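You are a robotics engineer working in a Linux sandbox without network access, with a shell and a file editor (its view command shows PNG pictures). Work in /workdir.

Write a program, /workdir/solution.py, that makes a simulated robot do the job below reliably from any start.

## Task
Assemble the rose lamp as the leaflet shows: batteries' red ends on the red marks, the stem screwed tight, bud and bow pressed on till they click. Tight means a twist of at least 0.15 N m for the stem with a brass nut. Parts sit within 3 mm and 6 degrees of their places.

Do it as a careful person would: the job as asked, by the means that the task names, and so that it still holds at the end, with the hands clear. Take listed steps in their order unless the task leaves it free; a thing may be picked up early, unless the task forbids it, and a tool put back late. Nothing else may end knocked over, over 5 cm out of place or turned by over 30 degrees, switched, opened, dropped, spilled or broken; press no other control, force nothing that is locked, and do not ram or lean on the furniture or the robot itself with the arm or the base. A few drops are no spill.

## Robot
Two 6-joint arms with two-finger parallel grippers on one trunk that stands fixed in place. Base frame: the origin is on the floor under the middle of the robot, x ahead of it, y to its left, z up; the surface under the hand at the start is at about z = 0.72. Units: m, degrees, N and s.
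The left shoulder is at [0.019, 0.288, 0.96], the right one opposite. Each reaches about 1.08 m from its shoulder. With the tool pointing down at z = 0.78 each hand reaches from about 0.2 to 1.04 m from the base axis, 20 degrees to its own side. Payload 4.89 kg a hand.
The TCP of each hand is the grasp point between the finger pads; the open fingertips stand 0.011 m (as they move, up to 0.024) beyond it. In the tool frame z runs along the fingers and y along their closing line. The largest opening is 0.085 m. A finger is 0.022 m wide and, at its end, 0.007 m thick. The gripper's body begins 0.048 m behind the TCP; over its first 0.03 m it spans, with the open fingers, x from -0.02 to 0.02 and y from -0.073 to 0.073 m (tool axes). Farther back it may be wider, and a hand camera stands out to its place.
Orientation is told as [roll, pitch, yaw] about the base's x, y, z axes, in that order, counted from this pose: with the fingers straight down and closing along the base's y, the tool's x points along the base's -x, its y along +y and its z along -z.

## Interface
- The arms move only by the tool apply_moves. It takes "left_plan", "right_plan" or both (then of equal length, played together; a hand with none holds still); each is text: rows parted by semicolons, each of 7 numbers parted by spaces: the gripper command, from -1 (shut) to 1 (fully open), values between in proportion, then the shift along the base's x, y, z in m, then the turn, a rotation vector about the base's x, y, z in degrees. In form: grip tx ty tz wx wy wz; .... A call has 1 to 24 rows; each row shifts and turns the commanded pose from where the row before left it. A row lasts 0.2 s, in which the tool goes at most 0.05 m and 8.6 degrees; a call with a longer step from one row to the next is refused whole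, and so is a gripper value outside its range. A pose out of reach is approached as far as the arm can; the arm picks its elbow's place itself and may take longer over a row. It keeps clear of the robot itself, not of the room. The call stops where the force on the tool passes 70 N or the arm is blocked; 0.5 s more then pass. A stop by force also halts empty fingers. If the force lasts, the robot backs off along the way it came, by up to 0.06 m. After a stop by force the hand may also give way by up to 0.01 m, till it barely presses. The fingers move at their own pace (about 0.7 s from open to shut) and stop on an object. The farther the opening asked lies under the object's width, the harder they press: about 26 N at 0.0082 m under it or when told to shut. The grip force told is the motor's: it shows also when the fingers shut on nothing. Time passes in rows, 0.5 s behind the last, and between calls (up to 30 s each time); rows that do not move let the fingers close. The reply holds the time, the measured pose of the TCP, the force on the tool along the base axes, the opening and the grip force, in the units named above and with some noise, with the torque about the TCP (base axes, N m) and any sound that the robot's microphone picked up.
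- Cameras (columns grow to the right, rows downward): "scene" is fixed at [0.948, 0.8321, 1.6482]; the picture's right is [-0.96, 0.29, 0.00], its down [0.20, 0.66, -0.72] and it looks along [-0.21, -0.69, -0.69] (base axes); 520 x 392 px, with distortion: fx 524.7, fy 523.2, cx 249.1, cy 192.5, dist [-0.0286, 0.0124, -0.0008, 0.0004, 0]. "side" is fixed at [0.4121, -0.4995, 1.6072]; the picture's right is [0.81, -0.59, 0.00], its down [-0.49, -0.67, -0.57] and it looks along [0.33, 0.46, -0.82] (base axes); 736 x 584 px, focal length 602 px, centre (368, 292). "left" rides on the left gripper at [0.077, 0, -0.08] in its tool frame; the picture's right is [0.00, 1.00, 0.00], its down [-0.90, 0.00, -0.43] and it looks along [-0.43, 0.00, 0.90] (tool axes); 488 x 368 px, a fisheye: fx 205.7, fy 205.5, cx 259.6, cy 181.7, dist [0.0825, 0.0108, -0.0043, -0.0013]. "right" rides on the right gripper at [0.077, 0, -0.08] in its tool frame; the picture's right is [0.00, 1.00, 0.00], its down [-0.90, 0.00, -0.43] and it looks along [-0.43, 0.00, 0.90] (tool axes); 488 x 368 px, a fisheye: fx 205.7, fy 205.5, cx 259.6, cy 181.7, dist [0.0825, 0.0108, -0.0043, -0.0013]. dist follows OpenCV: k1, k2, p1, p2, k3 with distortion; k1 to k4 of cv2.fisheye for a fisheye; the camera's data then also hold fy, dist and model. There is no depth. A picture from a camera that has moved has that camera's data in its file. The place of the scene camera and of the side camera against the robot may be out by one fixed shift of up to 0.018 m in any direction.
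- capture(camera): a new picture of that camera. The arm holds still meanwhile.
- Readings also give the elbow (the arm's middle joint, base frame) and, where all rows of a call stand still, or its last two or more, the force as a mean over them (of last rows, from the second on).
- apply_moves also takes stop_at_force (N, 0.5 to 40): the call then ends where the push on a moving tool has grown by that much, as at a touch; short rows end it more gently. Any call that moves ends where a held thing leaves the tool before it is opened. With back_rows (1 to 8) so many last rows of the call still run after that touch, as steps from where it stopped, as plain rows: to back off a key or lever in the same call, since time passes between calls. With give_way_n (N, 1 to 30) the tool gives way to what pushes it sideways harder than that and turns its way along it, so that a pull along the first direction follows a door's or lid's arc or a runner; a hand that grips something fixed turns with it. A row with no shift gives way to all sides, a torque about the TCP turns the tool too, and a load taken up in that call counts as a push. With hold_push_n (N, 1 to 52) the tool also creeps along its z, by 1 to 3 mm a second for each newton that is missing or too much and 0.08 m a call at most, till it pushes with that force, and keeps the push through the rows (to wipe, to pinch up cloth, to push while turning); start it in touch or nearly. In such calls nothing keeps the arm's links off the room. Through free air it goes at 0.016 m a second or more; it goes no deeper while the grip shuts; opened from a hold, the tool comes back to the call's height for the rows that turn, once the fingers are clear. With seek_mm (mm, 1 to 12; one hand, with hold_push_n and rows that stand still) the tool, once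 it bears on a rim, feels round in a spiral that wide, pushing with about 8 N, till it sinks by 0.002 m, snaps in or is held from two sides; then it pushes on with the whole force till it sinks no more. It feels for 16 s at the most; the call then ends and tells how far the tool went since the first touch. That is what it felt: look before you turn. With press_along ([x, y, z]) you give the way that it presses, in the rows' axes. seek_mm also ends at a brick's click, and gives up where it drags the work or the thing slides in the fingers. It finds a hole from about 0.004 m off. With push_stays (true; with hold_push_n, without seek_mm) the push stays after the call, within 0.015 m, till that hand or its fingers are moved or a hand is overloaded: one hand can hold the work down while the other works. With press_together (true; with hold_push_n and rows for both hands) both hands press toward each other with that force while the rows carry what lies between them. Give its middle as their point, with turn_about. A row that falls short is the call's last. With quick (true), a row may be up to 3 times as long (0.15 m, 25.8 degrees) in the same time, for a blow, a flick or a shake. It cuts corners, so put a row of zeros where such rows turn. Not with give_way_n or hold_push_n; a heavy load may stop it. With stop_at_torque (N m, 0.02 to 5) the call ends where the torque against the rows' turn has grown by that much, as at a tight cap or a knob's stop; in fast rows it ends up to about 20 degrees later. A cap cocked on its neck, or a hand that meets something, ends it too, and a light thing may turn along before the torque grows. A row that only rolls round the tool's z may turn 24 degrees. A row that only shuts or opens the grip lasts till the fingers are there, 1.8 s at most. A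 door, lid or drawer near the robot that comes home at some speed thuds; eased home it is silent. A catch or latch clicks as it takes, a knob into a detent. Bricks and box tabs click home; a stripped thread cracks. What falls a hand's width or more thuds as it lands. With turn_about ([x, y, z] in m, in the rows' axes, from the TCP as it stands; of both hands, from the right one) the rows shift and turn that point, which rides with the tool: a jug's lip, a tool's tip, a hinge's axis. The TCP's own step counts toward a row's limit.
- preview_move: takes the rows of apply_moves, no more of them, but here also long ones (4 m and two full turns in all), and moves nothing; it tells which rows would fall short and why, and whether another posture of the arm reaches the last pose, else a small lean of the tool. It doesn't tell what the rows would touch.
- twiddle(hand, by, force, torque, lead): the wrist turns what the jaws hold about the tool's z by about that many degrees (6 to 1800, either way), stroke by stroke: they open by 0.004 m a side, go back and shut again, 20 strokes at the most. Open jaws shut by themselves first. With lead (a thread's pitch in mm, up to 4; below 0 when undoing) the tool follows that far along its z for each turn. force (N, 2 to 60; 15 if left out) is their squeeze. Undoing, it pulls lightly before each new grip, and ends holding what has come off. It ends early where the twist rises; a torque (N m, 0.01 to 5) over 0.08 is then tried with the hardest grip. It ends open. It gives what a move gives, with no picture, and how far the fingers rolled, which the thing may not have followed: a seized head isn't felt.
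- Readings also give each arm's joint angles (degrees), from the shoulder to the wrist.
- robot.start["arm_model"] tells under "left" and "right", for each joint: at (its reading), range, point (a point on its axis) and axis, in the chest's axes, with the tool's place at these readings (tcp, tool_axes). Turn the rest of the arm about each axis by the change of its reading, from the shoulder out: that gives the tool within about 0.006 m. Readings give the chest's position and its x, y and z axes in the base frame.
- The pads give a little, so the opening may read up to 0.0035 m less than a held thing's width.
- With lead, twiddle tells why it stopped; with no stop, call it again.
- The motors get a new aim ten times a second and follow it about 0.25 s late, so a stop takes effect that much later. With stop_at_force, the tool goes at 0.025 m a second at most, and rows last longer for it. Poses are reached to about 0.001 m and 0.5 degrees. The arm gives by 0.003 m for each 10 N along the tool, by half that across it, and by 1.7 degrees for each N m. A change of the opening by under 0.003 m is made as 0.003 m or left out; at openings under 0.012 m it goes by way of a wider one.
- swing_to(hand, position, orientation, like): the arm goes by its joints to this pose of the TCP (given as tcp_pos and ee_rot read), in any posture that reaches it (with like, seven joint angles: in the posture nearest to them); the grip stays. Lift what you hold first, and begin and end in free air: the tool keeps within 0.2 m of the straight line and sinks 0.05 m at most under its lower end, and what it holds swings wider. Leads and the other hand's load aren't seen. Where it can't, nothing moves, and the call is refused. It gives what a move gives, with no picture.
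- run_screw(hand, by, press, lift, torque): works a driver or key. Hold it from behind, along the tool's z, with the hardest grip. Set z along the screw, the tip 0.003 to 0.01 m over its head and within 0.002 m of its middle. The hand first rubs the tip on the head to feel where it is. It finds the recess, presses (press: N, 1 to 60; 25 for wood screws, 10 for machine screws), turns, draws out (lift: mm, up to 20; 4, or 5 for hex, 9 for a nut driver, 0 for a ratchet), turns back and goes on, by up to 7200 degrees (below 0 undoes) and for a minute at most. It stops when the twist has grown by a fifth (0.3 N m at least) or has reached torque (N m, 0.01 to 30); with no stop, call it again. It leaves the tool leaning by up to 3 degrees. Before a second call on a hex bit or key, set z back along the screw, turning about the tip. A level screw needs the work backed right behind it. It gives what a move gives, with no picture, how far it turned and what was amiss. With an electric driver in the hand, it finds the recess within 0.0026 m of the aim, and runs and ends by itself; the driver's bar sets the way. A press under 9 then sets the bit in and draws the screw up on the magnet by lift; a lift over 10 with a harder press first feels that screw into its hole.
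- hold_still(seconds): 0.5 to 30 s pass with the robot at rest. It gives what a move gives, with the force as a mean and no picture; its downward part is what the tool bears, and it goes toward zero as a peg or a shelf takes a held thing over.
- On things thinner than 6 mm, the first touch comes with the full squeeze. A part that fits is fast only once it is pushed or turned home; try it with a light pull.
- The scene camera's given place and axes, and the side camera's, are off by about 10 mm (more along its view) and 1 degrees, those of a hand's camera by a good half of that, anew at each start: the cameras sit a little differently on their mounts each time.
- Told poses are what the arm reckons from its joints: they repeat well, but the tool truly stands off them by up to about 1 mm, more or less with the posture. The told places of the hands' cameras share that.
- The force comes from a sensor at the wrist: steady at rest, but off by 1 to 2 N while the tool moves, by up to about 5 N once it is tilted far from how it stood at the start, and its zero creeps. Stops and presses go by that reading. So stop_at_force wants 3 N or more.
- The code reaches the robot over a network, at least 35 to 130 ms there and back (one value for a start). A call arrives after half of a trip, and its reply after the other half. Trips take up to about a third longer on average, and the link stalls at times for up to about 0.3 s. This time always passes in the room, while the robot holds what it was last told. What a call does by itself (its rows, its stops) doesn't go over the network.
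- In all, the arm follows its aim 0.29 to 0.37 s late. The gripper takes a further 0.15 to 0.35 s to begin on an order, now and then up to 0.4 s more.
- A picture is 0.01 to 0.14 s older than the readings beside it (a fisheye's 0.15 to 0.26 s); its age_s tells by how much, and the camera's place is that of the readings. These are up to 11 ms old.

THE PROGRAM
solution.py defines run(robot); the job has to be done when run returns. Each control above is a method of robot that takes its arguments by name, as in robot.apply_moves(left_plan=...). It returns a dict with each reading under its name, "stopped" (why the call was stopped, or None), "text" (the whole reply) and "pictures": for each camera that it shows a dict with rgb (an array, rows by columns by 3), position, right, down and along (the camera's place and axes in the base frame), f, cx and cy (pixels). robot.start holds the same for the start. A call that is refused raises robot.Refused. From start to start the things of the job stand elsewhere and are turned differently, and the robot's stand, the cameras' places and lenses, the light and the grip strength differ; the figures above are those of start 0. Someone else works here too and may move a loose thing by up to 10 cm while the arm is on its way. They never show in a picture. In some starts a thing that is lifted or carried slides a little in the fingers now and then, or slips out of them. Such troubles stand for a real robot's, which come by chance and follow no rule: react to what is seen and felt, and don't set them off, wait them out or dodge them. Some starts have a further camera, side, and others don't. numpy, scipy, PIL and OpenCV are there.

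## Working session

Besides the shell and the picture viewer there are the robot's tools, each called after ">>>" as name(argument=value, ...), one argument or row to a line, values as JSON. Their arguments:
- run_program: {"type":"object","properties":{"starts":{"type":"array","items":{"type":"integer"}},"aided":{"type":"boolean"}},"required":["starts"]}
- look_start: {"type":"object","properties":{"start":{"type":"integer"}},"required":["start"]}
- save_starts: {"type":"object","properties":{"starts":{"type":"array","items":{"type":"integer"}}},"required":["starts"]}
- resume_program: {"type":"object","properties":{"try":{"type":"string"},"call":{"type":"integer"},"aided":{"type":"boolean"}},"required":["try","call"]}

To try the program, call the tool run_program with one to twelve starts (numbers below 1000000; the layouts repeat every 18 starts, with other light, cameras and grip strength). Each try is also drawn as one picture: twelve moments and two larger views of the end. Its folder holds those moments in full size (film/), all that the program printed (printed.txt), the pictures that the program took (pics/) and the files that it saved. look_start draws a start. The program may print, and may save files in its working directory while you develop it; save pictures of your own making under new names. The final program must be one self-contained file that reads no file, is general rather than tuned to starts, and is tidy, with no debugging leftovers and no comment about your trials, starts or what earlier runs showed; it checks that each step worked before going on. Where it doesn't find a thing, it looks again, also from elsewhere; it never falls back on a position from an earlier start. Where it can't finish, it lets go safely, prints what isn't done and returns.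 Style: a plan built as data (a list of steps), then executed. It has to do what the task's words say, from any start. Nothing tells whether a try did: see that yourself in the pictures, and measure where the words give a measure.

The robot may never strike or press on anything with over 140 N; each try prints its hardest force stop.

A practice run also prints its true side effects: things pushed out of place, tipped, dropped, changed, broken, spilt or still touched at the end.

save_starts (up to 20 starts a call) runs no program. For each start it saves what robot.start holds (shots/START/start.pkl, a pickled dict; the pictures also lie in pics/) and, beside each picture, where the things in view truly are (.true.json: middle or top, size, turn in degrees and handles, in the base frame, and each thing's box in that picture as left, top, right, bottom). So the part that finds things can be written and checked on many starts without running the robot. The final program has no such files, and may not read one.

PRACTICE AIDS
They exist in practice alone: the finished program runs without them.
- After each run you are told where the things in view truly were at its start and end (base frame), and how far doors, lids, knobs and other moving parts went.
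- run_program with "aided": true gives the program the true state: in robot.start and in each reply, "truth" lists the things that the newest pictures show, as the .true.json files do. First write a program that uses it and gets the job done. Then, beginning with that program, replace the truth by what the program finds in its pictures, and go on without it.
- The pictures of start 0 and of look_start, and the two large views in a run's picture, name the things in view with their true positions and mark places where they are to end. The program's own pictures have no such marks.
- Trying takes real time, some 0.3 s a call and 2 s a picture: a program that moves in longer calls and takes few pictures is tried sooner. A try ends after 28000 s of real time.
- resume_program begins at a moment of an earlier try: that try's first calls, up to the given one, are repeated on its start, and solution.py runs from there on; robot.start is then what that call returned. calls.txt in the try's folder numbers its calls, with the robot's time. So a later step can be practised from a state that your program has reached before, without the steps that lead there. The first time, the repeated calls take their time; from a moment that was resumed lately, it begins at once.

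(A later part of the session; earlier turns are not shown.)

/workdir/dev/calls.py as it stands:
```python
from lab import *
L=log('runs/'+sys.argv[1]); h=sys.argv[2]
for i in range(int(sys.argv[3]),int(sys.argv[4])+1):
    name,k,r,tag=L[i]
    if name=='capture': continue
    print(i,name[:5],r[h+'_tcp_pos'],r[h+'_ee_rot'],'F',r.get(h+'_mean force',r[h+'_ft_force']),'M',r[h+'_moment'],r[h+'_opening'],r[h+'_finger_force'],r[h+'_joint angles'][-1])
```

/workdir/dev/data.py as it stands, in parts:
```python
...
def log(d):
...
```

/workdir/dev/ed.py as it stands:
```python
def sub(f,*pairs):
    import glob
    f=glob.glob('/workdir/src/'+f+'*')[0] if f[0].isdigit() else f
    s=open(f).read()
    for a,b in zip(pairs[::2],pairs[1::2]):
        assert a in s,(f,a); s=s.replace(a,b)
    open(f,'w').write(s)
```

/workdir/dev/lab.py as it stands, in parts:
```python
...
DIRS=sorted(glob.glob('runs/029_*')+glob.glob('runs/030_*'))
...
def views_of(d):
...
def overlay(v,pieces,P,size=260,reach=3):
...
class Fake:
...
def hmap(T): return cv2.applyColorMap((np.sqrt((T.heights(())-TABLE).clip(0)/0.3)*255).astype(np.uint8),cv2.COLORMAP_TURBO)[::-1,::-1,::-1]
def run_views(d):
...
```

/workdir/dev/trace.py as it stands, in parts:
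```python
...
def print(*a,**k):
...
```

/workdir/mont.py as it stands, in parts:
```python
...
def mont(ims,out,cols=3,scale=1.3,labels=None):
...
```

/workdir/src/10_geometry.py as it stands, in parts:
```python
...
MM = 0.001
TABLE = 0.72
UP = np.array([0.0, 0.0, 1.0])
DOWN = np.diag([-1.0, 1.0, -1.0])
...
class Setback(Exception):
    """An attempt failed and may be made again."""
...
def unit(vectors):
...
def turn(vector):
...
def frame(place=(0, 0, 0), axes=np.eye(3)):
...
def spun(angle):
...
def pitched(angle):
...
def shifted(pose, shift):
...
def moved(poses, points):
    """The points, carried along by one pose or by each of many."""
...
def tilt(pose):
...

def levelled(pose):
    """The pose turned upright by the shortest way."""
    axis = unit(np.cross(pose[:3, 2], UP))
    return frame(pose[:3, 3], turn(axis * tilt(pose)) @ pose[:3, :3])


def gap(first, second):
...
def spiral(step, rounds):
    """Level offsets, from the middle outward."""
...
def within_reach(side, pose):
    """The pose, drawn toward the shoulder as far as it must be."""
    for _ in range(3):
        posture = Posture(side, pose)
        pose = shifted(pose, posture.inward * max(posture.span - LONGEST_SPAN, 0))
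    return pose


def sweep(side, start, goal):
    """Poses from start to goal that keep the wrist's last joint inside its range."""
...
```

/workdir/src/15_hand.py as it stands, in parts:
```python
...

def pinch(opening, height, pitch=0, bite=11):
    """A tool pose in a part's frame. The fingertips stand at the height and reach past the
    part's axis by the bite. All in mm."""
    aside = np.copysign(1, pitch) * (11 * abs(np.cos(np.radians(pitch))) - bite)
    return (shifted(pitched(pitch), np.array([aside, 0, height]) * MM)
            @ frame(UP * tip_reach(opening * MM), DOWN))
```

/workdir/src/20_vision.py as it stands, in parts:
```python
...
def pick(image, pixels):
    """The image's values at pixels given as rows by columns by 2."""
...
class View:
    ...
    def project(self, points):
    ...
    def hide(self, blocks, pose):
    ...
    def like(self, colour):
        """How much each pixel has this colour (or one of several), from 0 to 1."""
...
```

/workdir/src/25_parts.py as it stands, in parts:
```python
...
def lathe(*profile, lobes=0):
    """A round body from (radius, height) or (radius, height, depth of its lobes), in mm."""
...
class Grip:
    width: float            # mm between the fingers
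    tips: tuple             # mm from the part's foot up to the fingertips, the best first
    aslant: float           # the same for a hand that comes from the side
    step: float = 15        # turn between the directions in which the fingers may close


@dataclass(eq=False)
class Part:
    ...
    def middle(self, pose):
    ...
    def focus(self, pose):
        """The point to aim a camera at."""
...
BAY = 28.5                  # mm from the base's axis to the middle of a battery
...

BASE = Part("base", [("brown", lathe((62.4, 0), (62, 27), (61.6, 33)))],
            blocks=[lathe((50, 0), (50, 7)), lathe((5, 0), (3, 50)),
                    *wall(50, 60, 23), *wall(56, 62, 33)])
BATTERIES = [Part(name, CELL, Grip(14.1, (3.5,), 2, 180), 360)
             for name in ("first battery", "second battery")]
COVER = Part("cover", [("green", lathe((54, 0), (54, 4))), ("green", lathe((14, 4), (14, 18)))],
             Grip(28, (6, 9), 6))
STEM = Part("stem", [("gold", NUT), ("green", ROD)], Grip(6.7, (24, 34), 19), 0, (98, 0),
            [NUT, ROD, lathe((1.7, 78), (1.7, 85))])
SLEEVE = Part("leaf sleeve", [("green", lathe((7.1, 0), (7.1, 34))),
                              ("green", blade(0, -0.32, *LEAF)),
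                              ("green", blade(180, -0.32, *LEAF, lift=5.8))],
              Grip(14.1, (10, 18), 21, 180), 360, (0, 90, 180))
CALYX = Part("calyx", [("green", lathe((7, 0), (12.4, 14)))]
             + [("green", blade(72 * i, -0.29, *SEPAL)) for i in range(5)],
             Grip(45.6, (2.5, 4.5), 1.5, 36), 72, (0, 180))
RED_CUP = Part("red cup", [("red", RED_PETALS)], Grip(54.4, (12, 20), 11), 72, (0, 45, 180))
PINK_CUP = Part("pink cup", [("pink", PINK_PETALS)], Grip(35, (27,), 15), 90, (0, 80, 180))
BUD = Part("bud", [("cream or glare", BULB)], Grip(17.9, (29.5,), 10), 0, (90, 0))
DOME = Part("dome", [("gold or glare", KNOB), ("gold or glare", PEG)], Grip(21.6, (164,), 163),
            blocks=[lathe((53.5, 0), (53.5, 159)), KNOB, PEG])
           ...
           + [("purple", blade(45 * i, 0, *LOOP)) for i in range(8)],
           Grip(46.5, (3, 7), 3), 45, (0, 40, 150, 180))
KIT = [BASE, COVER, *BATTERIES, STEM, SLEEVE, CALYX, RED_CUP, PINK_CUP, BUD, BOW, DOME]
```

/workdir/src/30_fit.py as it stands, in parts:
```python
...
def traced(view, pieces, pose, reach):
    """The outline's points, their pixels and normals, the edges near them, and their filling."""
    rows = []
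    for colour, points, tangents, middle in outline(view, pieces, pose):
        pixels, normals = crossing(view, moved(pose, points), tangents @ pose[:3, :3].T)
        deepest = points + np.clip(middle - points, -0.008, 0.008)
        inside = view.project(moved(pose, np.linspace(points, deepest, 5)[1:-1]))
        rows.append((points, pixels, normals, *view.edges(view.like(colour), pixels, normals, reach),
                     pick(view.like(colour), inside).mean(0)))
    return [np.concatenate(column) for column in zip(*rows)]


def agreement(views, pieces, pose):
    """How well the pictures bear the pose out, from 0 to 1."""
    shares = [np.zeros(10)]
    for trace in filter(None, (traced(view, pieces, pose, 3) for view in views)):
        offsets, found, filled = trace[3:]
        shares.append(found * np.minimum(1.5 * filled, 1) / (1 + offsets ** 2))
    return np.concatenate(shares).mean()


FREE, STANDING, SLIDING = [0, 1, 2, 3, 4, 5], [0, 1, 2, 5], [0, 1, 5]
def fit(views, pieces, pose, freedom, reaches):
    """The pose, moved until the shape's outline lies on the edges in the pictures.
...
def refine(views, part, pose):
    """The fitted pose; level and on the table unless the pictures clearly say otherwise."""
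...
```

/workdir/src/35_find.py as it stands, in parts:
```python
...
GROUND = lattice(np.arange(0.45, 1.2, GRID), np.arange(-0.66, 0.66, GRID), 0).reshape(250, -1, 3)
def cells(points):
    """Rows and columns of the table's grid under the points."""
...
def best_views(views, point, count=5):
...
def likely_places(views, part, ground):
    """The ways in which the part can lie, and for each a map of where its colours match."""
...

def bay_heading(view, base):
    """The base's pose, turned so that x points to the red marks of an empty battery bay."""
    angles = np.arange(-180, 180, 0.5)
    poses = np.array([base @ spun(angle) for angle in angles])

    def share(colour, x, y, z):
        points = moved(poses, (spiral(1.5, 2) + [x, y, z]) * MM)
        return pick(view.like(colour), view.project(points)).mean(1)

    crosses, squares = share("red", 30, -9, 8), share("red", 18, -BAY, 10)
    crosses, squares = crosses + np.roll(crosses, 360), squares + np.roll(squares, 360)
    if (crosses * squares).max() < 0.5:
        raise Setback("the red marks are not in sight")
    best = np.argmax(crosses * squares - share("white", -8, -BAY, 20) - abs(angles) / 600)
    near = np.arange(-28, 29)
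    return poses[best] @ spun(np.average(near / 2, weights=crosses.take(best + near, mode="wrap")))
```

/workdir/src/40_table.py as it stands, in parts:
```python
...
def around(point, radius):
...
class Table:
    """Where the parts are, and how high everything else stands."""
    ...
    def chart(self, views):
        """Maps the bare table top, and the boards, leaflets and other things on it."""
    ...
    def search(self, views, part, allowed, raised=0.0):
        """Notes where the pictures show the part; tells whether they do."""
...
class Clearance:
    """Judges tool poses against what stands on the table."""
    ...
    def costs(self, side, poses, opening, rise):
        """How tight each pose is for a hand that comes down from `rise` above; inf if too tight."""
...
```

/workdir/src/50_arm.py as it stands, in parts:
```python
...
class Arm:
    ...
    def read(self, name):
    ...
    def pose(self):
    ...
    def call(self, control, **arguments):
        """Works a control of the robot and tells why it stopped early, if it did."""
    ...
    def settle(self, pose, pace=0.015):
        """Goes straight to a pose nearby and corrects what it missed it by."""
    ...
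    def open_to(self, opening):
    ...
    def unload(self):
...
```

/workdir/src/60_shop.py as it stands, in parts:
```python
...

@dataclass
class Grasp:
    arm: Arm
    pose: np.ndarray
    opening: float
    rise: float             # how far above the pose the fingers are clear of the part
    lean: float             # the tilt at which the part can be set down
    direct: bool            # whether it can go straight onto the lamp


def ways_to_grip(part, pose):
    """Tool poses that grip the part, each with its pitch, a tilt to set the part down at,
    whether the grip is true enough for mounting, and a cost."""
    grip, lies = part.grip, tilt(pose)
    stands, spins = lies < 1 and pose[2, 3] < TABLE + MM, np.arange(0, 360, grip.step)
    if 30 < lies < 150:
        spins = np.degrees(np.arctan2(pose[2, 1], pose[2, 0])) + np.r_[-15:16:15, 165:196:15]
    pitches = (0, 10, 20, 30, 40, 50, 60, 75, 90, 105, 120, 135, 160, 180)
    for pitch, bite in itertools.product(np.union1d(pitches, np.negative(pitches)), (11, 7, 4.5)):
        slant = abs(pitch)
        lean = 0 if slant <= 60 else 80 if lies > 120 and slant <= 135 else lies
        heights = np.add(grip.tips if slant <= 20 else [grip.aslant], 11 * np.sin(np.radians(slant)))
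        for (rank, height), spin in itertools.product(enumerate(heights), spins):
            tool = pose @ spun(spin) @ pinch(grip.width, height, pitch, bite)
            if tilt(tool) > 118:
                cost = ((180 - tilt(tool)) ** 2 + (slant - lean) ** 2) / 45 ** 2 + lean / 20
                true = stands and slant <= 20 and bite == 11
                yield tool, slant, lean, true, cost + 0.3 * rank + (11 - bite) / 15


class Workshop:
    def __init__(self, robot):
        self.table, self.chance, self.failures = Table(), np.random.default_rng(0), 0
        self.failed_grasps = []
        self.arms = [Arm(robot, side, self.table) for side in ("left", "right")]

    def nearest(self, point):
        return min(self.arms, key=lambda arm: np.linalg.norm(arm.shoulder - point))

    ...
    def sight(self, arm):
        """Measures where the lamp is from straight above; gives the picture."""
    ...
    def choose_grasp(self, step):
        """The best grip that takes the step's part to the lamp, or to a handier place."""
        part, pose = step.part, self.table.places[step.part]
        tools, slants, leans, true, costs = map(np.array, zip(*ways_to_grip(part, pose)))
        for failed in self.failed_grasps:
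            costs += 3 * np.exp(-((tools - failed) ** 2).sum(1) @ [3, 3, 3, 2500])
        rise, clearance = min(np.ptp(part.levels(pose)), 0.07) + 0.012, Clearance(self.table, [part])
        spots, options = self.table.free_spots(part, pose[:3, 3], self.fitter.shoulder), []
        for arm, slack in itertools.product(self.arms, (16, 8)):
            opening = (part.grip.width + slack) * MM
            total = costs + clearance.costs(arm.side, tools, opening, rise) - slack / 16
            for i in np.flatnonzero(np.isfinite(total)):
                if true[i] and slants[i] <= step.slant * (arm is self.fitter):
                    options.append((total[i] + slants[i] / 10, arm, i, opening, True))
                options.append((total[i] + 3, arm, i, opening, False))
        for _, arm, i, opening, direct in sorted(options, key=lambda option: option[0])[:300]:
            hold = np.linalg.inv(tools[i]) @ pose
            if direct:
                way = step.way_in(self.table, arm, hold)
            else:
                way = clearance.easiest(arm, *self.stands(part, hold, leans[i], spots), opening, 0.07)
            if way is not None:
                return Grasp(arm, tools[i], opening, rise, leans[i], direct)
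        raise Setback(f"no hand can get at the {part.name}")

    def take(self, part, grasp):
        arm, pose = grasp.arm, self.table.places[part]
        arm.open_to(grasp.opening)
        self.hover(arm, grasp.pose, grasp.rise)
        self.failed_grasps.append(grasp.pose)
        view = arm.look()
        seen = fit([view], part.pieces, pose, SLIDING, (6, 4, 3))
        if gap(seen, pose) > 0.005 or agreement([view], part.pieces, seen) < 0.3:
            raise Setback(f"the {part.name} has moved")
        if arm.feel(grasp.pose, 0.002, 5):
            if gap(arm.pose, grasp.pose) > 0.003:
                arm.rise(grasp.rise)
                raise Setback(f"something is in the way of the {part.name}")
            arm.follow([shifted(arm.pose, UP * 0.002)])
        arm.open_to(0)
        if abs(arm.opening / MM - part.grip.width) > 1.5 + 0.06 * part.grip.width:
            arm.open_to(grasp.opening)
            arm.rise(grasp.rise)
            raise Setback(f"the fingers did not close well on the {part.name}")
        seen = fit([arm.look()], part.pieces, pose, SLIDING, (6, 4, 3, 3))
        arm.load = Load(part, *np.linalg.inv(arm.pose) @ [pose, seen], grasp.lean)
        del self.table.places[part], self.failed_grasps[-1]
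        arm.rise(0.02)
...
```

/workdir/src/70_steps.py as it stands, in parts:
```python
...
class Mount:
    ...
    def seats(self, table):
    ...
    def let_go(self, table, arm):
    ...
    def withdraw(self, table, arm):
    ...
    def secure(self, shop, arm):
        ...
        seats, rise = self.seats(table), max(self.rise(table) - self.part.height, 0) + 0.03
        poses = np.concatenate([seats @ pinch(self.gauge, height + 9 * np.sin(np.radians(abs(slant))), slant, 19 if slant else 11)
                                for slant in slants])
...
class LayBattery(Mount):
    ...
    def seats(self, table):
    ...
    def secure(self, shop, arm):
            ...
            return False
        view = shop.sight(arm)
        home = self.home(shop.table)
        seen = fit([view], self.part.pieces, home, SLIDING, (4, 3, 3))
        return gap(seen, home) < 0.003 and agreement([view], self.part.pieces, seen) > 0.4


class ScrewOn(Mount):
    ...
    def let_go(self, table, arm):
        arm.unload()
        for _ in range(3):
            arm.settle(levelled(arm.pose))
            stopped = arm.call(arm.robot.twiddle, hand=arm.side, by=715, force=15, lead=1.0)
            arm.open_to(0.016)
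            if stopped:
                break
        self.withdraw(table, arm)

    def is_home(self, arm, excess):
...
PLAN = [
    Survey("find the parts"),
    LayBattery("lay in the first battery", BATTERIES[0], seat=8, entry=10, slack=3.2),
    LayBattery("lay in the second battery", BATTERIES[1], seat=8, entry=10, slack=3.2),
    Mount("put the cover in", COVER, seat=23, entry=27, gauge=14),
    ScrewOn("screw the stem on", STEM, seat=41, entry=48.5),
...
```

View /workdir/v/a.png

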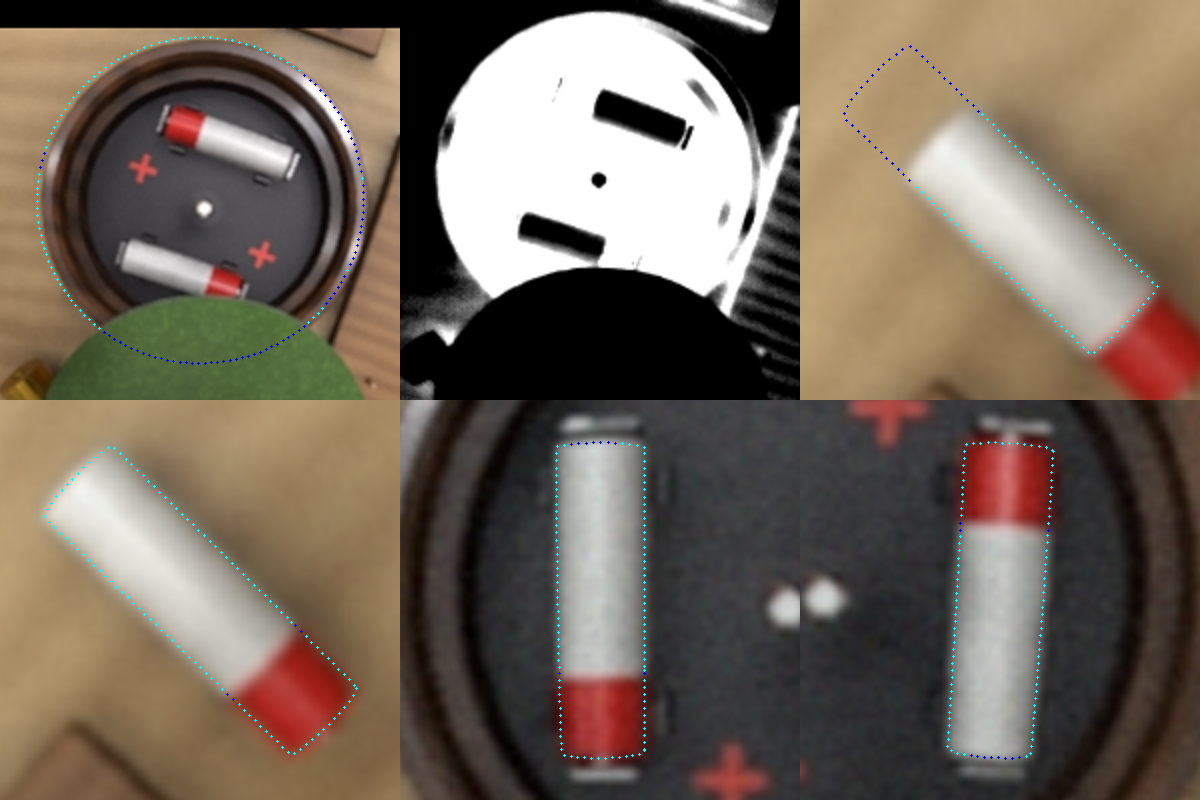

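```bash
cd /workdir && export OMP_NUM_THREADS=1; cat > dev/t_base.py <<'E'
from lab import *
R={}; S=[]
rng=np.random.default_rng(0)
for d in sorted(glob.glob('runs/036_*')+glob.glob('runs/034_*')):
    c=0
    for v in run_views(d):
        if not v.s['tag'].endswith('sight'): continue
        T={t['name']:t for t in v.s['truth']}
        if 'round lamp base' not in T: continue
        b=np.array(T['round lamp base']['centre']); cv=T.get('moss green cover')
        if np.hypot(*(v.pose[:2,3]-b[:2]))>0.04 or tilt(v.tool)<150: continue
        if cv and np.linalg.norm(cv['centre']-b)<0.02: continue
        held=cv and cv['centre'][2]>0.78
        if held:
            c+=1
            if c>3: continue
            v.hide(COVER.blocks,frame(cv['centre']-UP*0.009))
        for col in ('brown','brown or white','brown or white or glare'):
            pcs=[(col,BASE.pieces[0][1])]
            P=fit([v],pcs,frame([b[0]+.001,b[1]-.001,0.72]),SLIDING,(8,5,3,3))
            R.setdefault((col,bool(held)),[]).append((*((P[:2,3]-b[:2])/MM),agreement([v],pcs,P)))
        for k in (0,180):
            B=frame(P[:3,3])@spun(T['round lamp base']['yaw']+k); h=moved(B,np.array([0,-BAY,15])*MM)[0]
            occ=any('battery' in t['name'] and np.linalg.norm(t['centre']-h)<0.01 for t in v.s['truth'])
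            sh=lambda c,x,z: pick(v.like(c),v.project(moved(B[None],(spiral(1.5,2)+[x,-BAY,z])*MM))).mean()
            S.append((occ,sh('brown',-16,16),sh('dark',-16,16),sh('white',-16,16),sh('red',17,16)))
for k,x in R.items():
    x=np.array(x); print(k,len(x),'sd',x[:,:2].std(0),'max',abs(x[:,:2]).max(0),'agree',np.percentile(x[:,2],[0,10,50]))
S=np.array(S)
for o in (0,1): print(o,(S[:,0]==o).sum(),S[S[:,0]==o,1:].min(0),S[S[:,0]==o,1:].max(0))
E
./py dev/t_base.py
```

```text
('brown', False) 71 sd [0.427 0.915] max [1.398 1.991] agree [0.625 0.651 0.741]
('brown or white', False) 71 sd [0.454 0.918] max [1.341 2.269] agree [0.583 0.659 0.795]
('brown or white or glare', False) 71 sd [0.454 0.918] max [1.341 2.269] agree [0.583 0.659 0.795]
('brown', True) 10 sd [1.009 1.17 ] max [2.173 4.574] agree [0.189 0.201 0.437]
('brown or white', True) 10 sd [0.362 0.625] max [1.221 2.063] agree [0.657 0.662 0.781]
('brown or white or glare', True) 10 sd [0.362 0.625] max [1.221 2.063] agree [0.657 0.662 0.781]
0 85 [0.965 0.636 0.    0.769] [1.    1.    0.845 1.   ]
1 77 [0.    0.    0.995 0.637] [0.127 0.    1.    1.   ]
```

```bash
cd /workdir && export OMP_NUM_THREADS=1; ./py - <<'E'
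from ed import sub
sub('25','[("brown", lathe((62.4','[("brown or white", lathe((62.4',
'''    step: float = 15        # turn between the directions in which the fingers may close
''','''    step: float = 15        # turn between the directions in which the fingers may close
    length: float = 0       # mm between the fingers if they must take it by its ends
''','Grip(14.1, (3.5,), 2, 180)','Grip(14.1, (3.5,), 2, 180, 49.5)')
sub('30','''    """The outline's points, their pixels and normals, the edges near them, and their filling."""''',
'''    """The outline's points, their pixels, normals, nearest edges, filling and colours."""''',
'''pick(view.like(colour), inside).mean(0)))''','''pick(view.like(colour), inside).mean(0), [colour] * len(points)))''',
'''    """How well the pictures bear the pose out, from 0 to 1."""
    shares = [np.zeros(10)]
    for trace in filter(None, (traced(view, pieces, pose, 3) for view in views)):
        offsets, found, filled = trace[3:]
        shares.append(found * np.minimum(1.5 * filled, 1) / (1 + offsets ** 2))
    return np.concatenate(shares).mean()
''','''    """How well the pictures bear the pose out, from 0 to 1. Each colour must have its part in it."""
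    traces = [trace[3:] for view in views if (trace := traced(view, pieces, pose, 3))]
    if not traces:
        return 0.0
    offsets, found, filled, colours = map(np.concatenate, zip(*traces))
    shares = found * np.minimum(1.5 * filled, 1) / (1 + offsets ** 2)
    weakest = min(np.r_[shares[colours == colour], 1, 1].mean() for colour in set(colours))
    return min(shares.sum() / (len(shares) + 10), 2 * weakest)
''')
s=open('src/35_find.py').read(); a=s.index('def bay_heading')
s=s[:a]+'''def marked(view, colour, poses, spot):
    """How much a spot (in mm) on a part has a colour, for each of the part's poses."""
    points = moved(poses, (spiral(1.5, 2) + spot) * MM)
    return pick(view.like(colour), view.project(points)).mean(1)


def bay_heading(view, base):
    """The base's pose, turned so that x points to the red marks of an empty battery bay."""
    angles = np.arange(-180, 180, 0.5)
    poses = np.array([base @ spun(angle) for angle in angles])
    crosses, squares = (marked(view, "red", poses, spot) for spot in ((30, -9, 8), (18, -BAY, 10)))
    crosses, squares = crosses + np.roll(crosses, 360), squares + np.roll(squares, 360)
    scores = crosses * squares * marked(view, "brown", poses, (-16, -BAY, 16))
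    if scores.max() < 0.5:
        raise Setback("no empty bay is in sight")
    best, near = np.argmax(scores - abs(angles) / 600), np.arange(-28, 29)
    return poses[best] @ spun(np.average(near / 2, weights=crosses.take(best + near, mode="wrap")))
'''
open('src/35_find.py','w').write(s)
sub('70','''        view = shop.sight(arm)
        home = self.home(shop.table)
        seen = fit([view], self.part.pieces, home, SLIDING, (4, 3, 3))
        return gap(seen, home) < 0.003 and agreement([view], self.part.pieces, seen) > 0.4
''','''        view, seat = shop.sight(arm), self.seats(shop.table)
        return marked(view, "brown", seat, (-16, 0, 8))[0] < 0.4 < marked(view, "red", seat, (17, 0, 8))[0]
''','''        arm.unload()
        for _ in range(3):
            arm.settle(levelled(arm.pose))
            stopped = arm.call(arm.robot.twiddle, hand=arm.side, by=715, force=15, lead=1.0)
            arm.open_to(0.016)
            if stopped:
                break
        self.withdraw(table, arm)
''','''        for _ in range(3):
            if arm.call(arm.robot.twiddle, hand=arm.side, by=715, force=15, lead=1.0):
                break
            arm.open_to(0.016)
            arm.settle(levelled(arm.pose))
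        super().let_go(table, arm)
''')
sub('10','''    """The pose turned upright by the shortest way."""
    axis = unit(np.cross(pose[:3, 2], UP))
    return frame(pose[:3, 3], turn(axis * tilt(pose)) @ pose[:3, :3])''','''    """The pose with its z turned straight up or straight down, whichever is nearer."""
    axis, angle = unit(np.cross(pose[:3, 2], UP)), (tilt(pose) + 90) % 180 - 90
    return frame(pose[:3, 3], turn(axis * angle) @ pose[:3, :3])''')
s=open('src/60_shop.py').read()
a=s.index('@dataclass\nclass Grasp'); b=s.index('class Workshop')
s=s[:a]+'''@dataclass
class Grasp:
    arm: Arm
    pose: np.ndarray
    width: float
    opening: float
    rise: float             # how far above the pose the fingers are clear of the part
    lean: float             # the tilt at which the part can be set down
    direct: bool            # whether it can go straight onto the lamp


def ways_to_grip(part, pose):
    """Tool poses that grip the part, each with its width and pitch, a tilt to set the part
    down at, whether the grip is true enough for mounting, and a cost."""
    grip, lies = part.grip, tilt(pose)
    stands, spins = lies < 1 and pose[2, 3] < TABLE + MM, np.arange(0, 360, grip.step)
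    if 30 < lies < 150:
        spins = np.degrees(np.arctan2(pose[2, 1], pose[2, 0])) + np.r_[-15:16:15, 165:196:15]
    sides = [(spin, grip.width) for spin in spins]
    sides += [(spin, grip.length) for spin in (90, 270) if grip.length]
    pitches = (0, 10, 20, 30, 40, 50, 60, 75, 90, 105, 120, 135, 160, 180)
    for pitch, bite in itertools.product(np.union1d(pitches, np.negative(pitches)), (11, 7, 4.5)):
        slant = abs(pitch)
        lean = 0 if slant <= 60 else 80 if lies > 120 and slant <= 135 else lies
        heights = np.add(grip.tips if slant <= 20 else [grip.aslant], 11 * np.sin(np.radians(slant)))
        for (rank, height), (spin, width) in itertools.product(enumerate(heights), sides):
            tool = pose @ spun(spin) @ pinch(width, height, pitch, bite)
            if tilt(tool) > 118:
                cost = ((180 - tilt(tool)) ** 2 + (slant - lean) ** 2) / 45 ** 2 + lean / 20
                cost += 0.3 * rank + (11 - bite) / 15 + (width != grip.width)
                true = stands and slant <= 20 and bite == 11 and width == grip.width
                yield tool, width * MM, slant, lean, true, cost


'''+s[b:]
open('src/60_shop.py','w').write(s)
sub('60','tools, slants, leans, true, costs = map','tools, widths, slants, leans, true, costs = map',
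'''        for arm, slack in itertools.product(self.arms, (16, 8)):
            opening = (part.grip.width + slack) * MM
            total = costs + clearance.costs(arm.side, tools, opening, rise) - slack / 16
            for i in np.flatnonzero(np.isfinite(total)):
''','''        for arm, width, slack in itertools.product(self.arms, np.unique(widths), (16, 8, 4)):
            opening = width + slack * MM
            total = costs + clearance.costs(arm.side, tools, opening, rise) + 8 / slack
            for i in np.flatnonzero(np.isfinite(total) & (widths == width)):
''','Grasp(arm, tools[i], opening,','Grasp(arm, tools[i], widths[i], opening,',
'abs(arm.opening / MM - part.grip.width) > 1.5 + 0.06 * part.grip.width','abs(arm.opening - grasp.width) > 0.0015 + 0.06 * grasp.width')
E
cat dev/t_find.py; ls dev; ./py dev/calls.py 036_start0 left 82 86
```

```text
from lab import *
TN={'base':'lamp base','first battery':'battery','second battery':'battery','stem':'brass','red cup':'red petal','pink cup':'pink petal','leaf sleeve':'sleeve'}
for d in DIRS[int(sys.argv[1])::2]:
    A=views_of(d); V=[v for v in A if v.s['tag']=='survey']; allowed=np.ones(GROUND.shape[:2],bool); t0=time.time(); out=[]; places={}
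    for part in KIT:
        P=find(V,part,allowed); key=TN.get(part.name,part.name); T=[t for v in V for t in v.s['truth'] if key in t['name']]
        if P is None: out.append(f'\n   !!{part.name} none'); continue
        places[part.name]=P; c=part.middle(P); allowed&=~around(c,0.06 if part is BASE else 0.012)
        C=[v for v in A if key in v.s['tag'] and np.linalg.norm(v.pose[:2,3]-c[:2])<0.1][:3]
        if len(C)==3: P=refine(C,part,P); a=agreement(C,part.pieces,P); T=[t for v in C for t in v.s['truth'] if key in t['name']] or T
        else: a=-agreement(best_views(V,c),part.pieces,P)
        c=part.middle(P); t=min(T,key=lambda t:np.linalg.norm(t['centre'][:2]-c[:2])); e=np.linalg.norm(t['centre'][:2]-c[:2])/MM
        dz=(c[2]-t['centre'][2])/MM
        bad=e>(3.3 if part is CALYX else 1.8) or abs(dz)>1.5 or abs(tilt(P)-t['tilt'])>2 and 'batt' not in part.name
        out.append(f'{part.name[:4]} {a:.2f}' if not bad else f'\n   !!{part.name} a={a:.2f} e={e:.1f} z {part.levels(P).min():.4f}/{t["foot_top_z"][0]} cz {c[2]:.4f}/{t["centre"][2]} tilt {tilt(P):.0f}/{t["tilt"]}\n     ')
    print(d[-2:],round(time.time()-t0),*out,flush=True); pickle.dump(places,open('/tmp/P'+d[-2:],'wb'))
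cal.py
cal2.pkl
calls.py
collect.py
data.py
e1.py
e10.py
e11.py
e12.py
e13.py
e14.py
e15.py
e16.py
e17.py
e18.py
e19.py
e2.py
e20.py
e21.py
e22.py
e23.py
e24.py
e3.py
e4.py
e5.py
e6.py
e7.py
e8.py
e9.py
ed.py
kin.py
lab.py
lib0.py
poses.pkl
rec.py
refcal.pkl
refcal.py
shapes.py
shapes2.py
show.py
t_base.py
t_cal.py
t_find.py
t_ov.py
trace.py
83 apply [0.5938, -0.1246, 0.7571] [-0.2, -1.7, -15.4] F [-0.7, 0.0, 0.1] M [0.06, -0.03, 0.02] 0.0297 0.2 20.1
84 apply [0.5947, -0.125, 0.7593] [-0.2, -1.7, -15.5] F [-0.6, 0.6, -0.3] M [-0.07, -0.09, -0.01] 0.0297 0.1 20.1
85 apply [0.5952, -0.1256, 0.7634] [-0.2, -1.7, -15.4] F [0.09, 0.25, 4.13] M [-0.08, -0.11, 0.0] 0.0 15.5 20.1
86 apply [0.5951, -0.1255, 0.7636] [-0.2, -1.7, -15.4] F [-0.21, 0.4, 0.27] M [0.05, -0.05, 0.0] 0.03 0.1 20.1
```

```bash
cd /workdir && export OMP_NUM_THREADS=1; cat > dev/t_plan.py <<'E'
from lab import *
TN={'base':'lamp base','first battery':'battery','second battery':'battery','stem':'brass','red cup':'red petal','pink cup':'pink petal','leaf sleeve':'sleeve'}
for d in DIRS[int(sys.argv[1])::2]:
    t0=time.time(); L=log(d); shop=Workshop(Fake(L[0][2])); T=shop.table; f='/tmp/T'+d[-2:]; out=[]; N={p.name:p for p in KIT}
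    if len(sys.argv)>2:
        A=views_of(d); V=[v for v in A if v.s['tag']=='survey']
        for part in KIT: T.search(V,part,np.ones(GROUND.shape[:2],bool))
        T.chart(V)
        for part in KIT:
            key=TN.get(part.name,part.name); TT=[t for v in V for t in v.s['truth'] if key in t['name']]
            if part not in T.places: out.append(f'!!{part.name} none'); continue
            c=part.middle(T.places[part]); t=min(TT,key=lambda t:np.linalg.norm(t['centre'][:2]-c[:2])); e=np.linalg.norm(t['centre']-c)/MM
            if e>5: out.append(f'!!{part.name} e={e:.1f}')
        pickle.dump(({p.name:v for p,v in T.places.items()},T.fixtures,T.top),open(f,'wb'))
    pl,T.fixtures,T.top=pickle.load(open(f,'rb')); T.places={N[n]:v for n,v in pl.items()}
    T.places[BASE]=frame(T.places[BASE][:3,3])@spun(90)
    for st in PLAN[1:]:
        if isinstance(st,Tighten) or st.part not in T.places: continue
        try:
            g=shop.choose_grasp(st); c=Clearance(T,[st.part]).costs(g.arm.side,g.pose[None],g.opening,g.rise)[0]
            if c>0.9 or g.opening-g.width<0.007 or g.width!=st.part.grip.width*MM: out.append(f"{st.part.name}:{'D' if g.direct else 'R%.0f'%g.lean}/t{180-tilt(g.pose):.0f}/w{g.width/MM:.0f}+{(g.opening-g.width)/MM:.0f}/c{c:.1f}")
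        except Setback as e: out.append(f'!!{e}')
        T.places[st.part]=st.home(T); T.lamp.append(st.part)
    print(d[-2:],round(time.time()-t0),*out,flush=True)
E
(./py dev/t_plan.py 0 f > /tmp/o0 2>&1 &  ./py dev/t_plan.py 1 f > /tmp/o1 2>&1; wait); cat /tmp/o0 /tmp/o1
```

```text
Traceback (most recent call last):
  File "/workdir/dev/t_plan.py", line 7, in <module>
    for part in KIT: T.search(V,part,np.ones(GROUND.shape[:2],bool))
                     ~~~~~~~~^^^^^^^^^^^^^^^^^^^^^^^^^^^^^^^^^^^^^^^
  File "/workdir/src/40_table.py", line 87, in search
    pose = find(views, part, allowed, raised)
  File "/workdir/src/35_find.py", line 69, in find
    pose = refine(chosen, part, fit(chosen, part.pieces, guess, STANDING, (9, 6, 4)))
                                ~~~^^^^^^^^^^^^^^^^^^^^^^^^^^^^^^^^^^^^^^^^^^^^^^^^^
  File "/workdir/src/30_fit.py", line 68, in fit
    points, pixels, normals, offsets, found, _ = trace
    ^^^^^^^^^^^^^^^^^^^^^^^^^^^^^^^^^^^^^^^^^^
ValueError: too many values to unpack (expected 6)
Traceback (most recent call last):
  File "/workdir/dev/t_plan.py", line 7, in <module>
    for part in KIT: T.search(V,part,np.ones(GROUND.shape[:2],bool))
                     ~~~~~~~~^^^^^^^^^^^^^^^^^^^^^^^^^^^^^^^^^^^^^^^
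  File "/workdir/src/40_table.py", line 87, in search
    pose = find(views, part, allowed, raised)
  File "/workdir/src/35_find.py", line 69, in find
    pose = refine(chosen, part, fit(chosen, part.pieces, guess, STANDING, (9, 6, 4)))
                                ~~~^^^^^^^^^^^^^^^^^^^^^^^^^^^^^^^^^^^^^^^^^^^^^^^^^
  File "/workdir/src/30_fit.py", line 68, in fit
    points, pixels, normals, offsets, found, _ = trace
    ^^^^^^^^^^^^^^^^^^^^^^^^^^^^^^^^^^^^^^^^^^
ValueError: too many values to unpack (expected 6)
```

```bash
cd /workdir && export OMP_NUM_THREADS=1; sed -i 's/offsets, found, _ = trace$/offsets, found = trace[:5]/' src/30_fit.py; (./py dev/t_plan.py 0 f > /tmp/o0 2>&1 &  ./py dev/t_plan.py 1 f > /tmp/o1 2>&1; wait); cat /tmp/o0 /tmp/o1
```

```text
18 22 !!leaf sleeve none
21 20 first battery:D/t10/w14+16/c2.2 bud:R0/t29/w18+8/c1.9
20 20
23 18 first battery:R0/t10/w50+16/c0.0 second battery:R0/t30/w50+16/c2.1
25 18 bud:R89/t1/w18+16/c7.1
30 19 !!dome none first battery:R0/t20/w50+16/c0.4 !!no hand can get at the bud
19 18 !!dome none
27 19 !!leaf sleeve e=6.2 first battery:R0/t10/w50+16/c0.2
22 22 !!dome none first battery:D/t0/w14+4/c0.6
24 19 first battery:R0/t10/w50+16/c2.1 pink cup:D/t0/w35+16/c2.1 bud:R89/t1/w18+16/c7.1
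26 19
34 19
```

```bash
cd /workdir && export OMP_NUM_THREADS=1; ./py - <<'E'
from lab import *
ims=[]
for k,part,key in (('19',DOME,'dome'),('22',DOME,'dome'),('30',DOME,'dome'),('18',SLEEVE,'sleeve')):
    d=[d for d in DIRS if d.endswith(k)][0]; V=[v for v in views_of(d) if v.s['tag']=='survey']
    t=[t for v in V for t in v.s['truth'] if key in t['name']]; print(k,len(V),t[0]['centre'],t[-1]['centre']); t=t[-1]
    P=frame(np.array(t['centre'])-UP*part.height/2)@spun(t['yaw']); C=best_views(V,part.focus(P)); P=refine(C,part,fit(C,part.pieces,P,STANDING,(9,6,4)))
    print('  ',P[:3,3],[round(agreement([v],part.pieces,P),2) for v in C],agreement(C,part.pieces,P))
    poses,sc=likely_places(V,part,GROUND); print('  ',sc.max(),sc[:,around(P[:3,3],0.01)].max())
for k in ('25','24','30','21'):
    d=[d for d in DIRS if d.endswith(k)][0]; A=views_of(d); pl,fx,top=pickle.load(open('/tmp/T'+k,'rb'))
    v=min(A,key=lambda v:np.linalg.norm((v.pose-pl['bud'])[:3,3]*[1,1,.3])); print(k,pl['bud'][:3,3])
    ims.append(overlay(v,[('green',lathe((60,0),(60,1)))],frame(pl['bud'][:3,3]),330))
for k in ('25','24','30','21'):
    T=Table(); pl,T.fixtures,T.top=pickle.load(open('/tmp/T'+k,'rb')); T.places={p:pl[p.name] for p in KIT if p.name in pl}
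    r,c=cells(pl['bud'][:3,3]); h=hmap(T)[::-1,::-1][r-25:r+25,c-25:c+25][::-1,::-1]; ims.append(cv2.resize(h,(330,330),interpolation=0))
mont(ims,'v/a.png',4,1)
E
```

```text
19 12 [0.714, -0.289, 0.813] [0.714, -0.289, 0.813]
   [ 0.714 -0.289  0.72 ] [np.float64(0.75)] 0.7539615166468736
   0.6883934 0.6883934
22 12 [0.744, -0.305, 0.813] [0.744, -0.305, 0.813]
   [ 0.749 -0.309  0.727] [np.float64(0.12), np.float64(0.27), np.float64(0.18)] 0.20500471403803433
   0.65429556 0.65429556
30 12 [0.774, -0.466, 0.813] [0.774, -0.466, 0.813]
   [ 0.773 -0.468  0.72 ] [np.float64(0.73)] 0.7349221161516403
   0.6601377 0.6601377
18 12 [0.69, 0.044, 0.747] [0.733, 0.058, 0.747]
   [0.733 0.057 0.729] [np.float64(0.72), np.float64(0.72), np.float64(0.0), np.float64(0.0), np.float64(0.0)] 0.3362608095840472
   0.52419734 0.3506823
25 [ 0.703 -0.187  0.728]
24 [0.841 0.101 0.728]
30 [ 0.888 -0.107  0.729]
21 [0.875 0.372 0.727]
```

View /workdir/v/a.png

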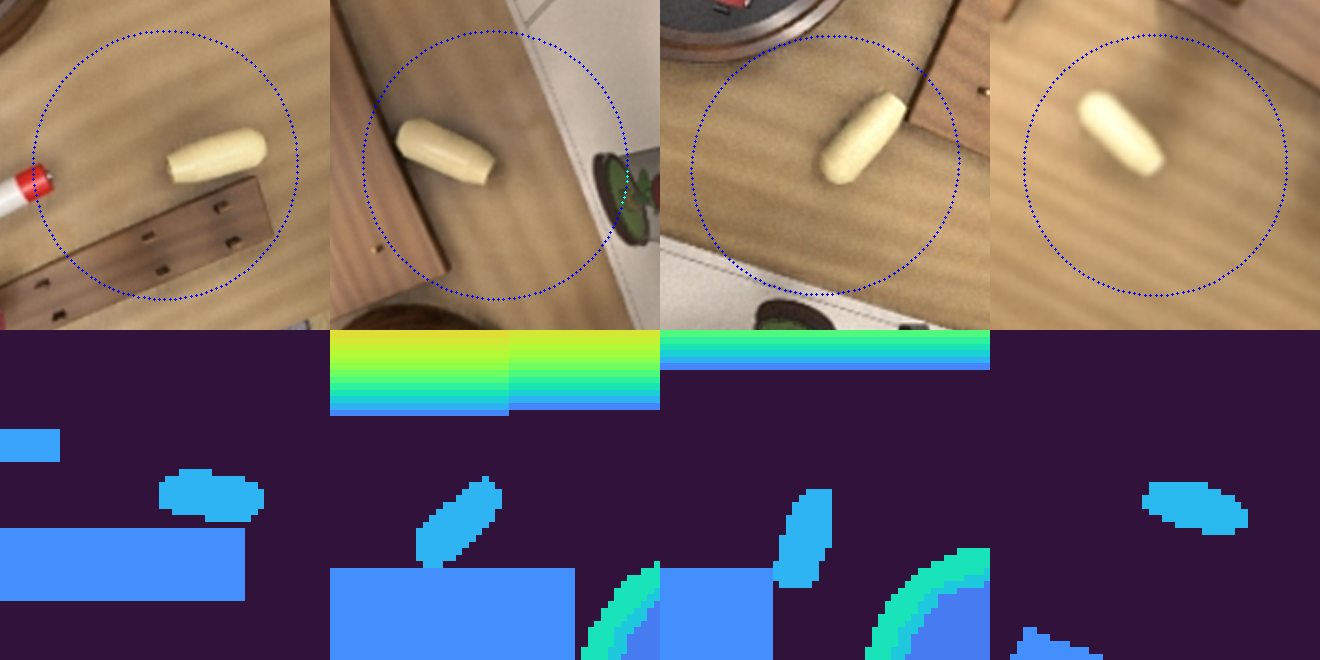

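```bash
cd /workdir && export OMP_NUM_THREADS=1; ./py - <<'E'
from ed import sub
sub('25','    aslant: float           #','    aslant: tuple           #','(3.5,), 2, 180, 49.5','(3.5,), (2,), 180, 49.5','(6, 9), 6)','(6, 9), (6,))','(24, 34), 19)','(24, 34), (19, 31, 43))',
'(10, 18), 21, 180','(10, 18), (21,), 180','(2.5, 4.5), 1.5, 36','(2.5, 4.5), (1.5,), 36','(12, 20), 11)','(12, 20), (11,))','(27,), 15)','(27,), (15,))','(29.5,), 10)','(29.5,), (10, 19, 3), 15, 43.6)','(3, 7), 3)','(3, 7), (3,))')
s=open('src/60_shop.py').read()
a=s.index('def ways_to_grip'); b=s.index('class Workshop')
s=s[:a]+'''def side_grips(part, pose):
    """Tool poses that grip the part, each with its width and pitch, a tilt to set the part
    down at, whether the grip is true enough for mounting, and a cost."""
    grip, lies = part.grip, tilt(pose)
    stands, spins = lies < 1 and pose[2, 3] < TABLE + MM, np.arange(0, 360, grip.step)
    if 30 < lies < 150:
        spins = bearing(pose[2]) + np.r_[-15:16:15, 165:196:15]
    pitches = (0, 10, 20, 30, 40, 50, 60, 75, 90, 105, 120, 135, 160, 180)
    for pitch, bite in itertools.product(np.union1d(pitches, np.negative(pitches)), (11, 7, 4.5)):
        slant = abs(pitch)
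        lean = 0 if slant <= 60 else 80 if lies > 120 and slant <= 135 else lies
        heights = np.add(grip.tips if slant <= 20 else grip.aslant, dip(pitch))
        for (rank, height), spin in itertools.product(enumerate(heights), spins):
            tool = pose @ spun(spin) @ pinch(grip.width, height, pitch, bite)
            if tilt(tool) > 118:
                cost = ((180 - tilt(tool)) ** 2 + (slant - lean) ** 2) / 45 ** 2 + lean / 20
                true = stands and slant <= 20 and bite == 11
                yield tool, grip.width * MM, slant, lean, true, cost + 0.3 * rank + (11 - bite) / 15


def end_grips(part, pose):
    """The same for the ends of a long part that lies close beside something."""
    axis, lean = (pose[:3, 0], 0) if part in BATTERIES else (pose[:3, 2], 90)
    if part.grip.length and abs(axis[2]) < 0.5:
        for spin, pitch in itertools.product((90, 270), range(-30, 31, 10)):
            tool = spun(bearing(axis) + spin) @ pinch(part.grip.length, dip(pitch) - 5, pitch)
            cost = 2 + lean / 20 + (pitch / 25) ** 2
            yield shifted(tool, part.middle(pose)), part.grip.length * MM, 90, lean, False, cost


'''+s[b:]
open('src/60_shop.py','w').write(s)
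sub('60','''        tools, widths, slants, leans, true, costs = map(np.array, zip(*ways_to_grip(part, pose)))
''','''        grips = [*side_grips(part, pose), *end_grips(part, pose)]
        tools, widths, slants, leans, true, costs = map(np.array, zip(*grips))
''')
sub('10','''def levelled''','''def bearing(vector):
    return np.degrees(np.arctan2(vector[1], vector[0]))


def levelled''')
sub('15','''def pinch(''','''def dip(pitch):
    """By how many mm a pitched fingertip's corner lies below its middle."""
    return 11 * abs(np.sin(np.radians(pitch)))


def pinch(''')
sub('70','height + 9 * np.sin(np.radians(abs(slant)))','height + 0.8 * dip(slant)')
E
(./py dev/t_plan.py 0 > /tmp/o0 2>&1 &  ./py dev/t_plan.py 1 > /tmp/o1 2>&1; wait); cat /tmp/o0 /tmp/o1; ./py -c "
from lab import *
print(levelled(pitched(2)@spun(30)@frame(axes=DOWN)),levelled(pitched(-5)))"; ./mk
```

```text
Traceback (most recent call last):
  File "/workdir/dev/t_plan.py", line 20, in <module>
    g=shop.choose_grasp(st); c=Clearance(T,[st.part]).costs(g.arm.side,g.pose[None],g.opening,g.rise)[0]
  File "/workdir/src/60_shop.py", line 184, in choose_grasp
    grips = [*side_grips(part, pose), *end_grips(part, pose)]
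            ^^^^^^^^^^^^^^^^^^^^^^^^^^^^^^^^^^^^^^^^^^^^^^^^^
  File "/workdir/src/60_shop.py", line 35, in side_grips
    for (rank, height), spin in itertools.product(enumerate(heights), spins):
                                                  ~~~~~~~~~^^^^^^^^^
TypeError: 'numpy.float64' object is not iterable
19 6
Traceback (most recent call last):
  File "/workdir/dev/t_plan.py", line 20, in <module>
    g=shop.choose_grasp(st); c=Clearance(T,[st.part]).costs(g.arm.side,g.pose[None],g.opening,g.rise)[0]
  File "/workdir/src/60_shop.py", line 184, in choose_grasp
    grips = [*side_grips(part, pose), *end_grips(part, pose)]
            ^^^^^^^^^^^^^^^^^^^^^^^^^^^^^^^^^^^^^^^^^^^^^^^^^
  File "/workdir/src/60_shop.py", line 35, in side_grips
    for (rank, height), spin in itertools.product(enumerate(heights), spins):
                                                  ~~~~~~~~~^^^^^^^^^
TypeError: 'numpy.float64' object is not iterable
[[-0.866 -0.5   -0.     0.   ]
 [-0.5    0.866  0.     0.   ]
 [ 0.     0.    -1.     0.   ]
 [ 0.     0.     0.     1.   ]] [[ 1.  0. -0.  0.]
 [ 0.  1.  0.  0.]
 [ 0.  0.  1.  0.]
 [ 0.  0.  0.  1.]]
```

```bash
cd /workdir && export OMP_NUM_THREADS=1; sed -i 's/(164,), 163)/(164,), (163,))/' src/25_parts.py; (./py dev/t_plan.py 0 > /tmp/o0 2>&1 &  ./py dev/t_plan.py 1 > /tmp/o1 2>&1; wait); cat /tmp/o0 /tmp/o1; ./mk; df -h . | tail -1; du -sh runs
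```

```text
18 6
21 8 first battery:D/t10/w14+16/c2.2
20 8
23 6 first battery:D/t10/w14+16/c3.7 !!no hand can get at the second battery
25 7 bud:R90/t0/w44+16/c0.2
30 7 first battery:R0/t30/w50+16/c0.4 bud:R91/t14/w18+16/c1.9
19 6
27 6 first battery:R0/t10/w50+16/c0.2
22 9 first battery:D/t0/w14+4/c0.6
24 6 !!no hand can get at the first battery pink cup:D/t0/w35+16/c2.1 bud:R89/t1/w18+16/c2.1
26 7
34 7
/dev/vda        252G  3.6G   78G   5% /
2.1G	runs
```

```bash
cd /workdir && export OMP_NUM_THREADS=1; ./py - <<'E'
from lab import *
ims=[];h2=[]
for k,nm in (('23','second battery'),('23','first battery'),('24','first battery'),('30','first battery'),('21','first battery')):
    d=[d for d in DIRS if d.endswith(k)][0]; A=views_of(d); T=Table(); pl,T.fixtures,T.top=pickle.load(open('/tmp/T'+k,'rb')); T.places={p:pl[p.name] for p in KIT if p.name in pl}
    v=min(A,key=lambda v:np.linalg.norm((v.pose-pl[nm])[:3,3]*[1,1,.3])); print(k,pl[nm][:3,3])
    ims.append(overlay(v,[('green',lathe((60,0),(60,1)))],frame(pl[nm][:3,3]),280))
    r,c=cells(pl[nm][:3,3]); h=hmap(T)[::-1,::-1][r-25:r+25,c-25:c+25][::-1,::-1]; h2.append(cv2.resize(h,(280,280),interpolation=0))
mont(ims+h2,'v/a.png',5,1)
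E
```

```text
23 [ 0.689 -0.047  0.72 ]
23 [0.843 0.084 0.72 ]
24 [ 0.69  -0.047  0.72 ]
30 [ 0.643 -0.153  0.72 ]
21 [ 0.71  -0.162  0.72 ]
```

View /workdir/v/a.png

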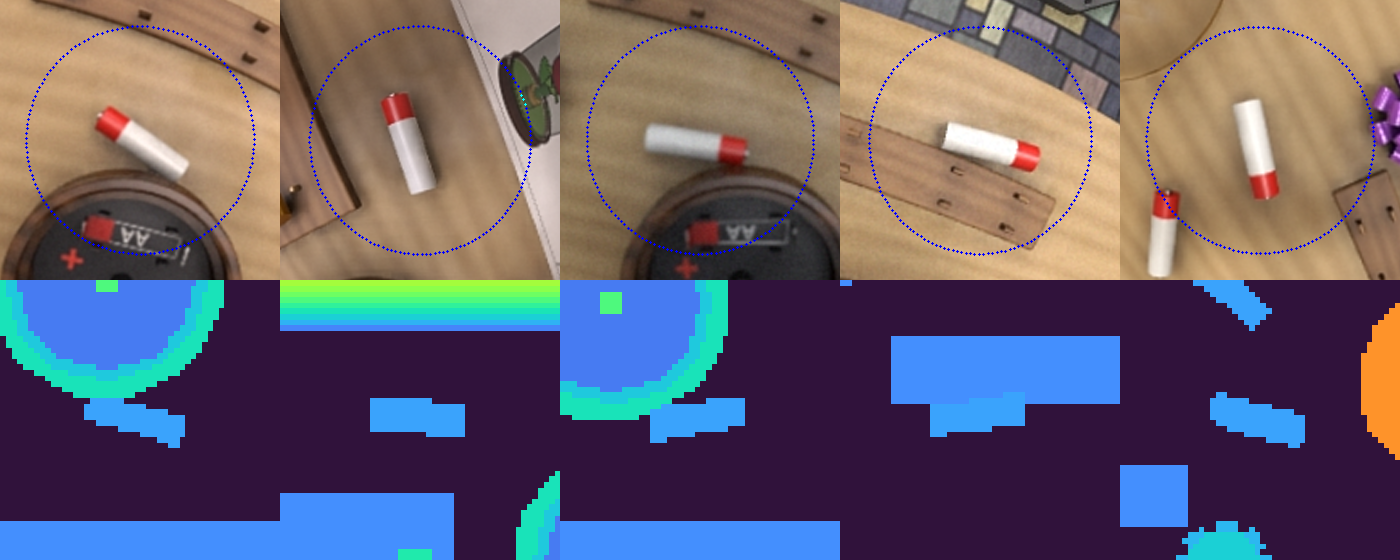

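```bash
cd /workdir && export OMP_NUM_THREADS=1; ./py - <<'E'
from ed import sub
sub('25','''by its ends
''','''by its ends
    bites: tuple = (11, 7, 4.5)     # mm by which the fingers may reach past its middle
''','180, 49.5)','180, 49.5, (11, 4, -4, -13))')
sub('60','np.negative(pitches)), (11, 7, 4.5))','np.negative(pitches)), grip.bites)',
'''        for spin, pitch in itertools.product((90, 270), range(-30, 31, 10)):
            tool = spun(bearing(axis) + spin) @ pinch(part.grip.length, dip(pitch) - 5, pitch)
            cost = 2 + lean / 20 + (pitch / 25) ** 2
''','''        for spin, pitch, bite in itertools.product((90, 270), range(-30, 31, 10), (11, 6, 16)):
            tool = spun(bearing(axis) + spin) @ pinch(part.grip.length, dip(pitch) - 4.5, pitch, bite)
            cost = 1.5 + lean / 20 + (pitch / 25) ** 2 + abs(11 - bite) / 15
''')
sub('40','(0.003, 1.5), (0, 5)','(0.003, 2.5), (0, 8)')
E
(./py dev/t_plan.py 0 > /tmp/o0 2>&1 &  ./py dev/t_plan.py 1 > /tmp/o1 2>&1; wait); cat /tmp/o0 /tmp/o1; ./mk
```

```text
18 7
21 8
20 8
23 7 first battery:R0/t10/w50+16/c0.0
25 7 bud:R90/t0/w44+16/c0.2
30 8 first battery:R0/t20/w50+16/c0.3 bud:R91/t14/w18+16/c2.8
19 6
27 6 first battery:R0/t10/w50+16/c0.2
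22 9 first battery:D/t0/w14+4/c0.6
24 7 pink cup:D/t0/w35+16/c3.1 bud:R89/t1/w18+16/c3.1
26 8
34 7
```

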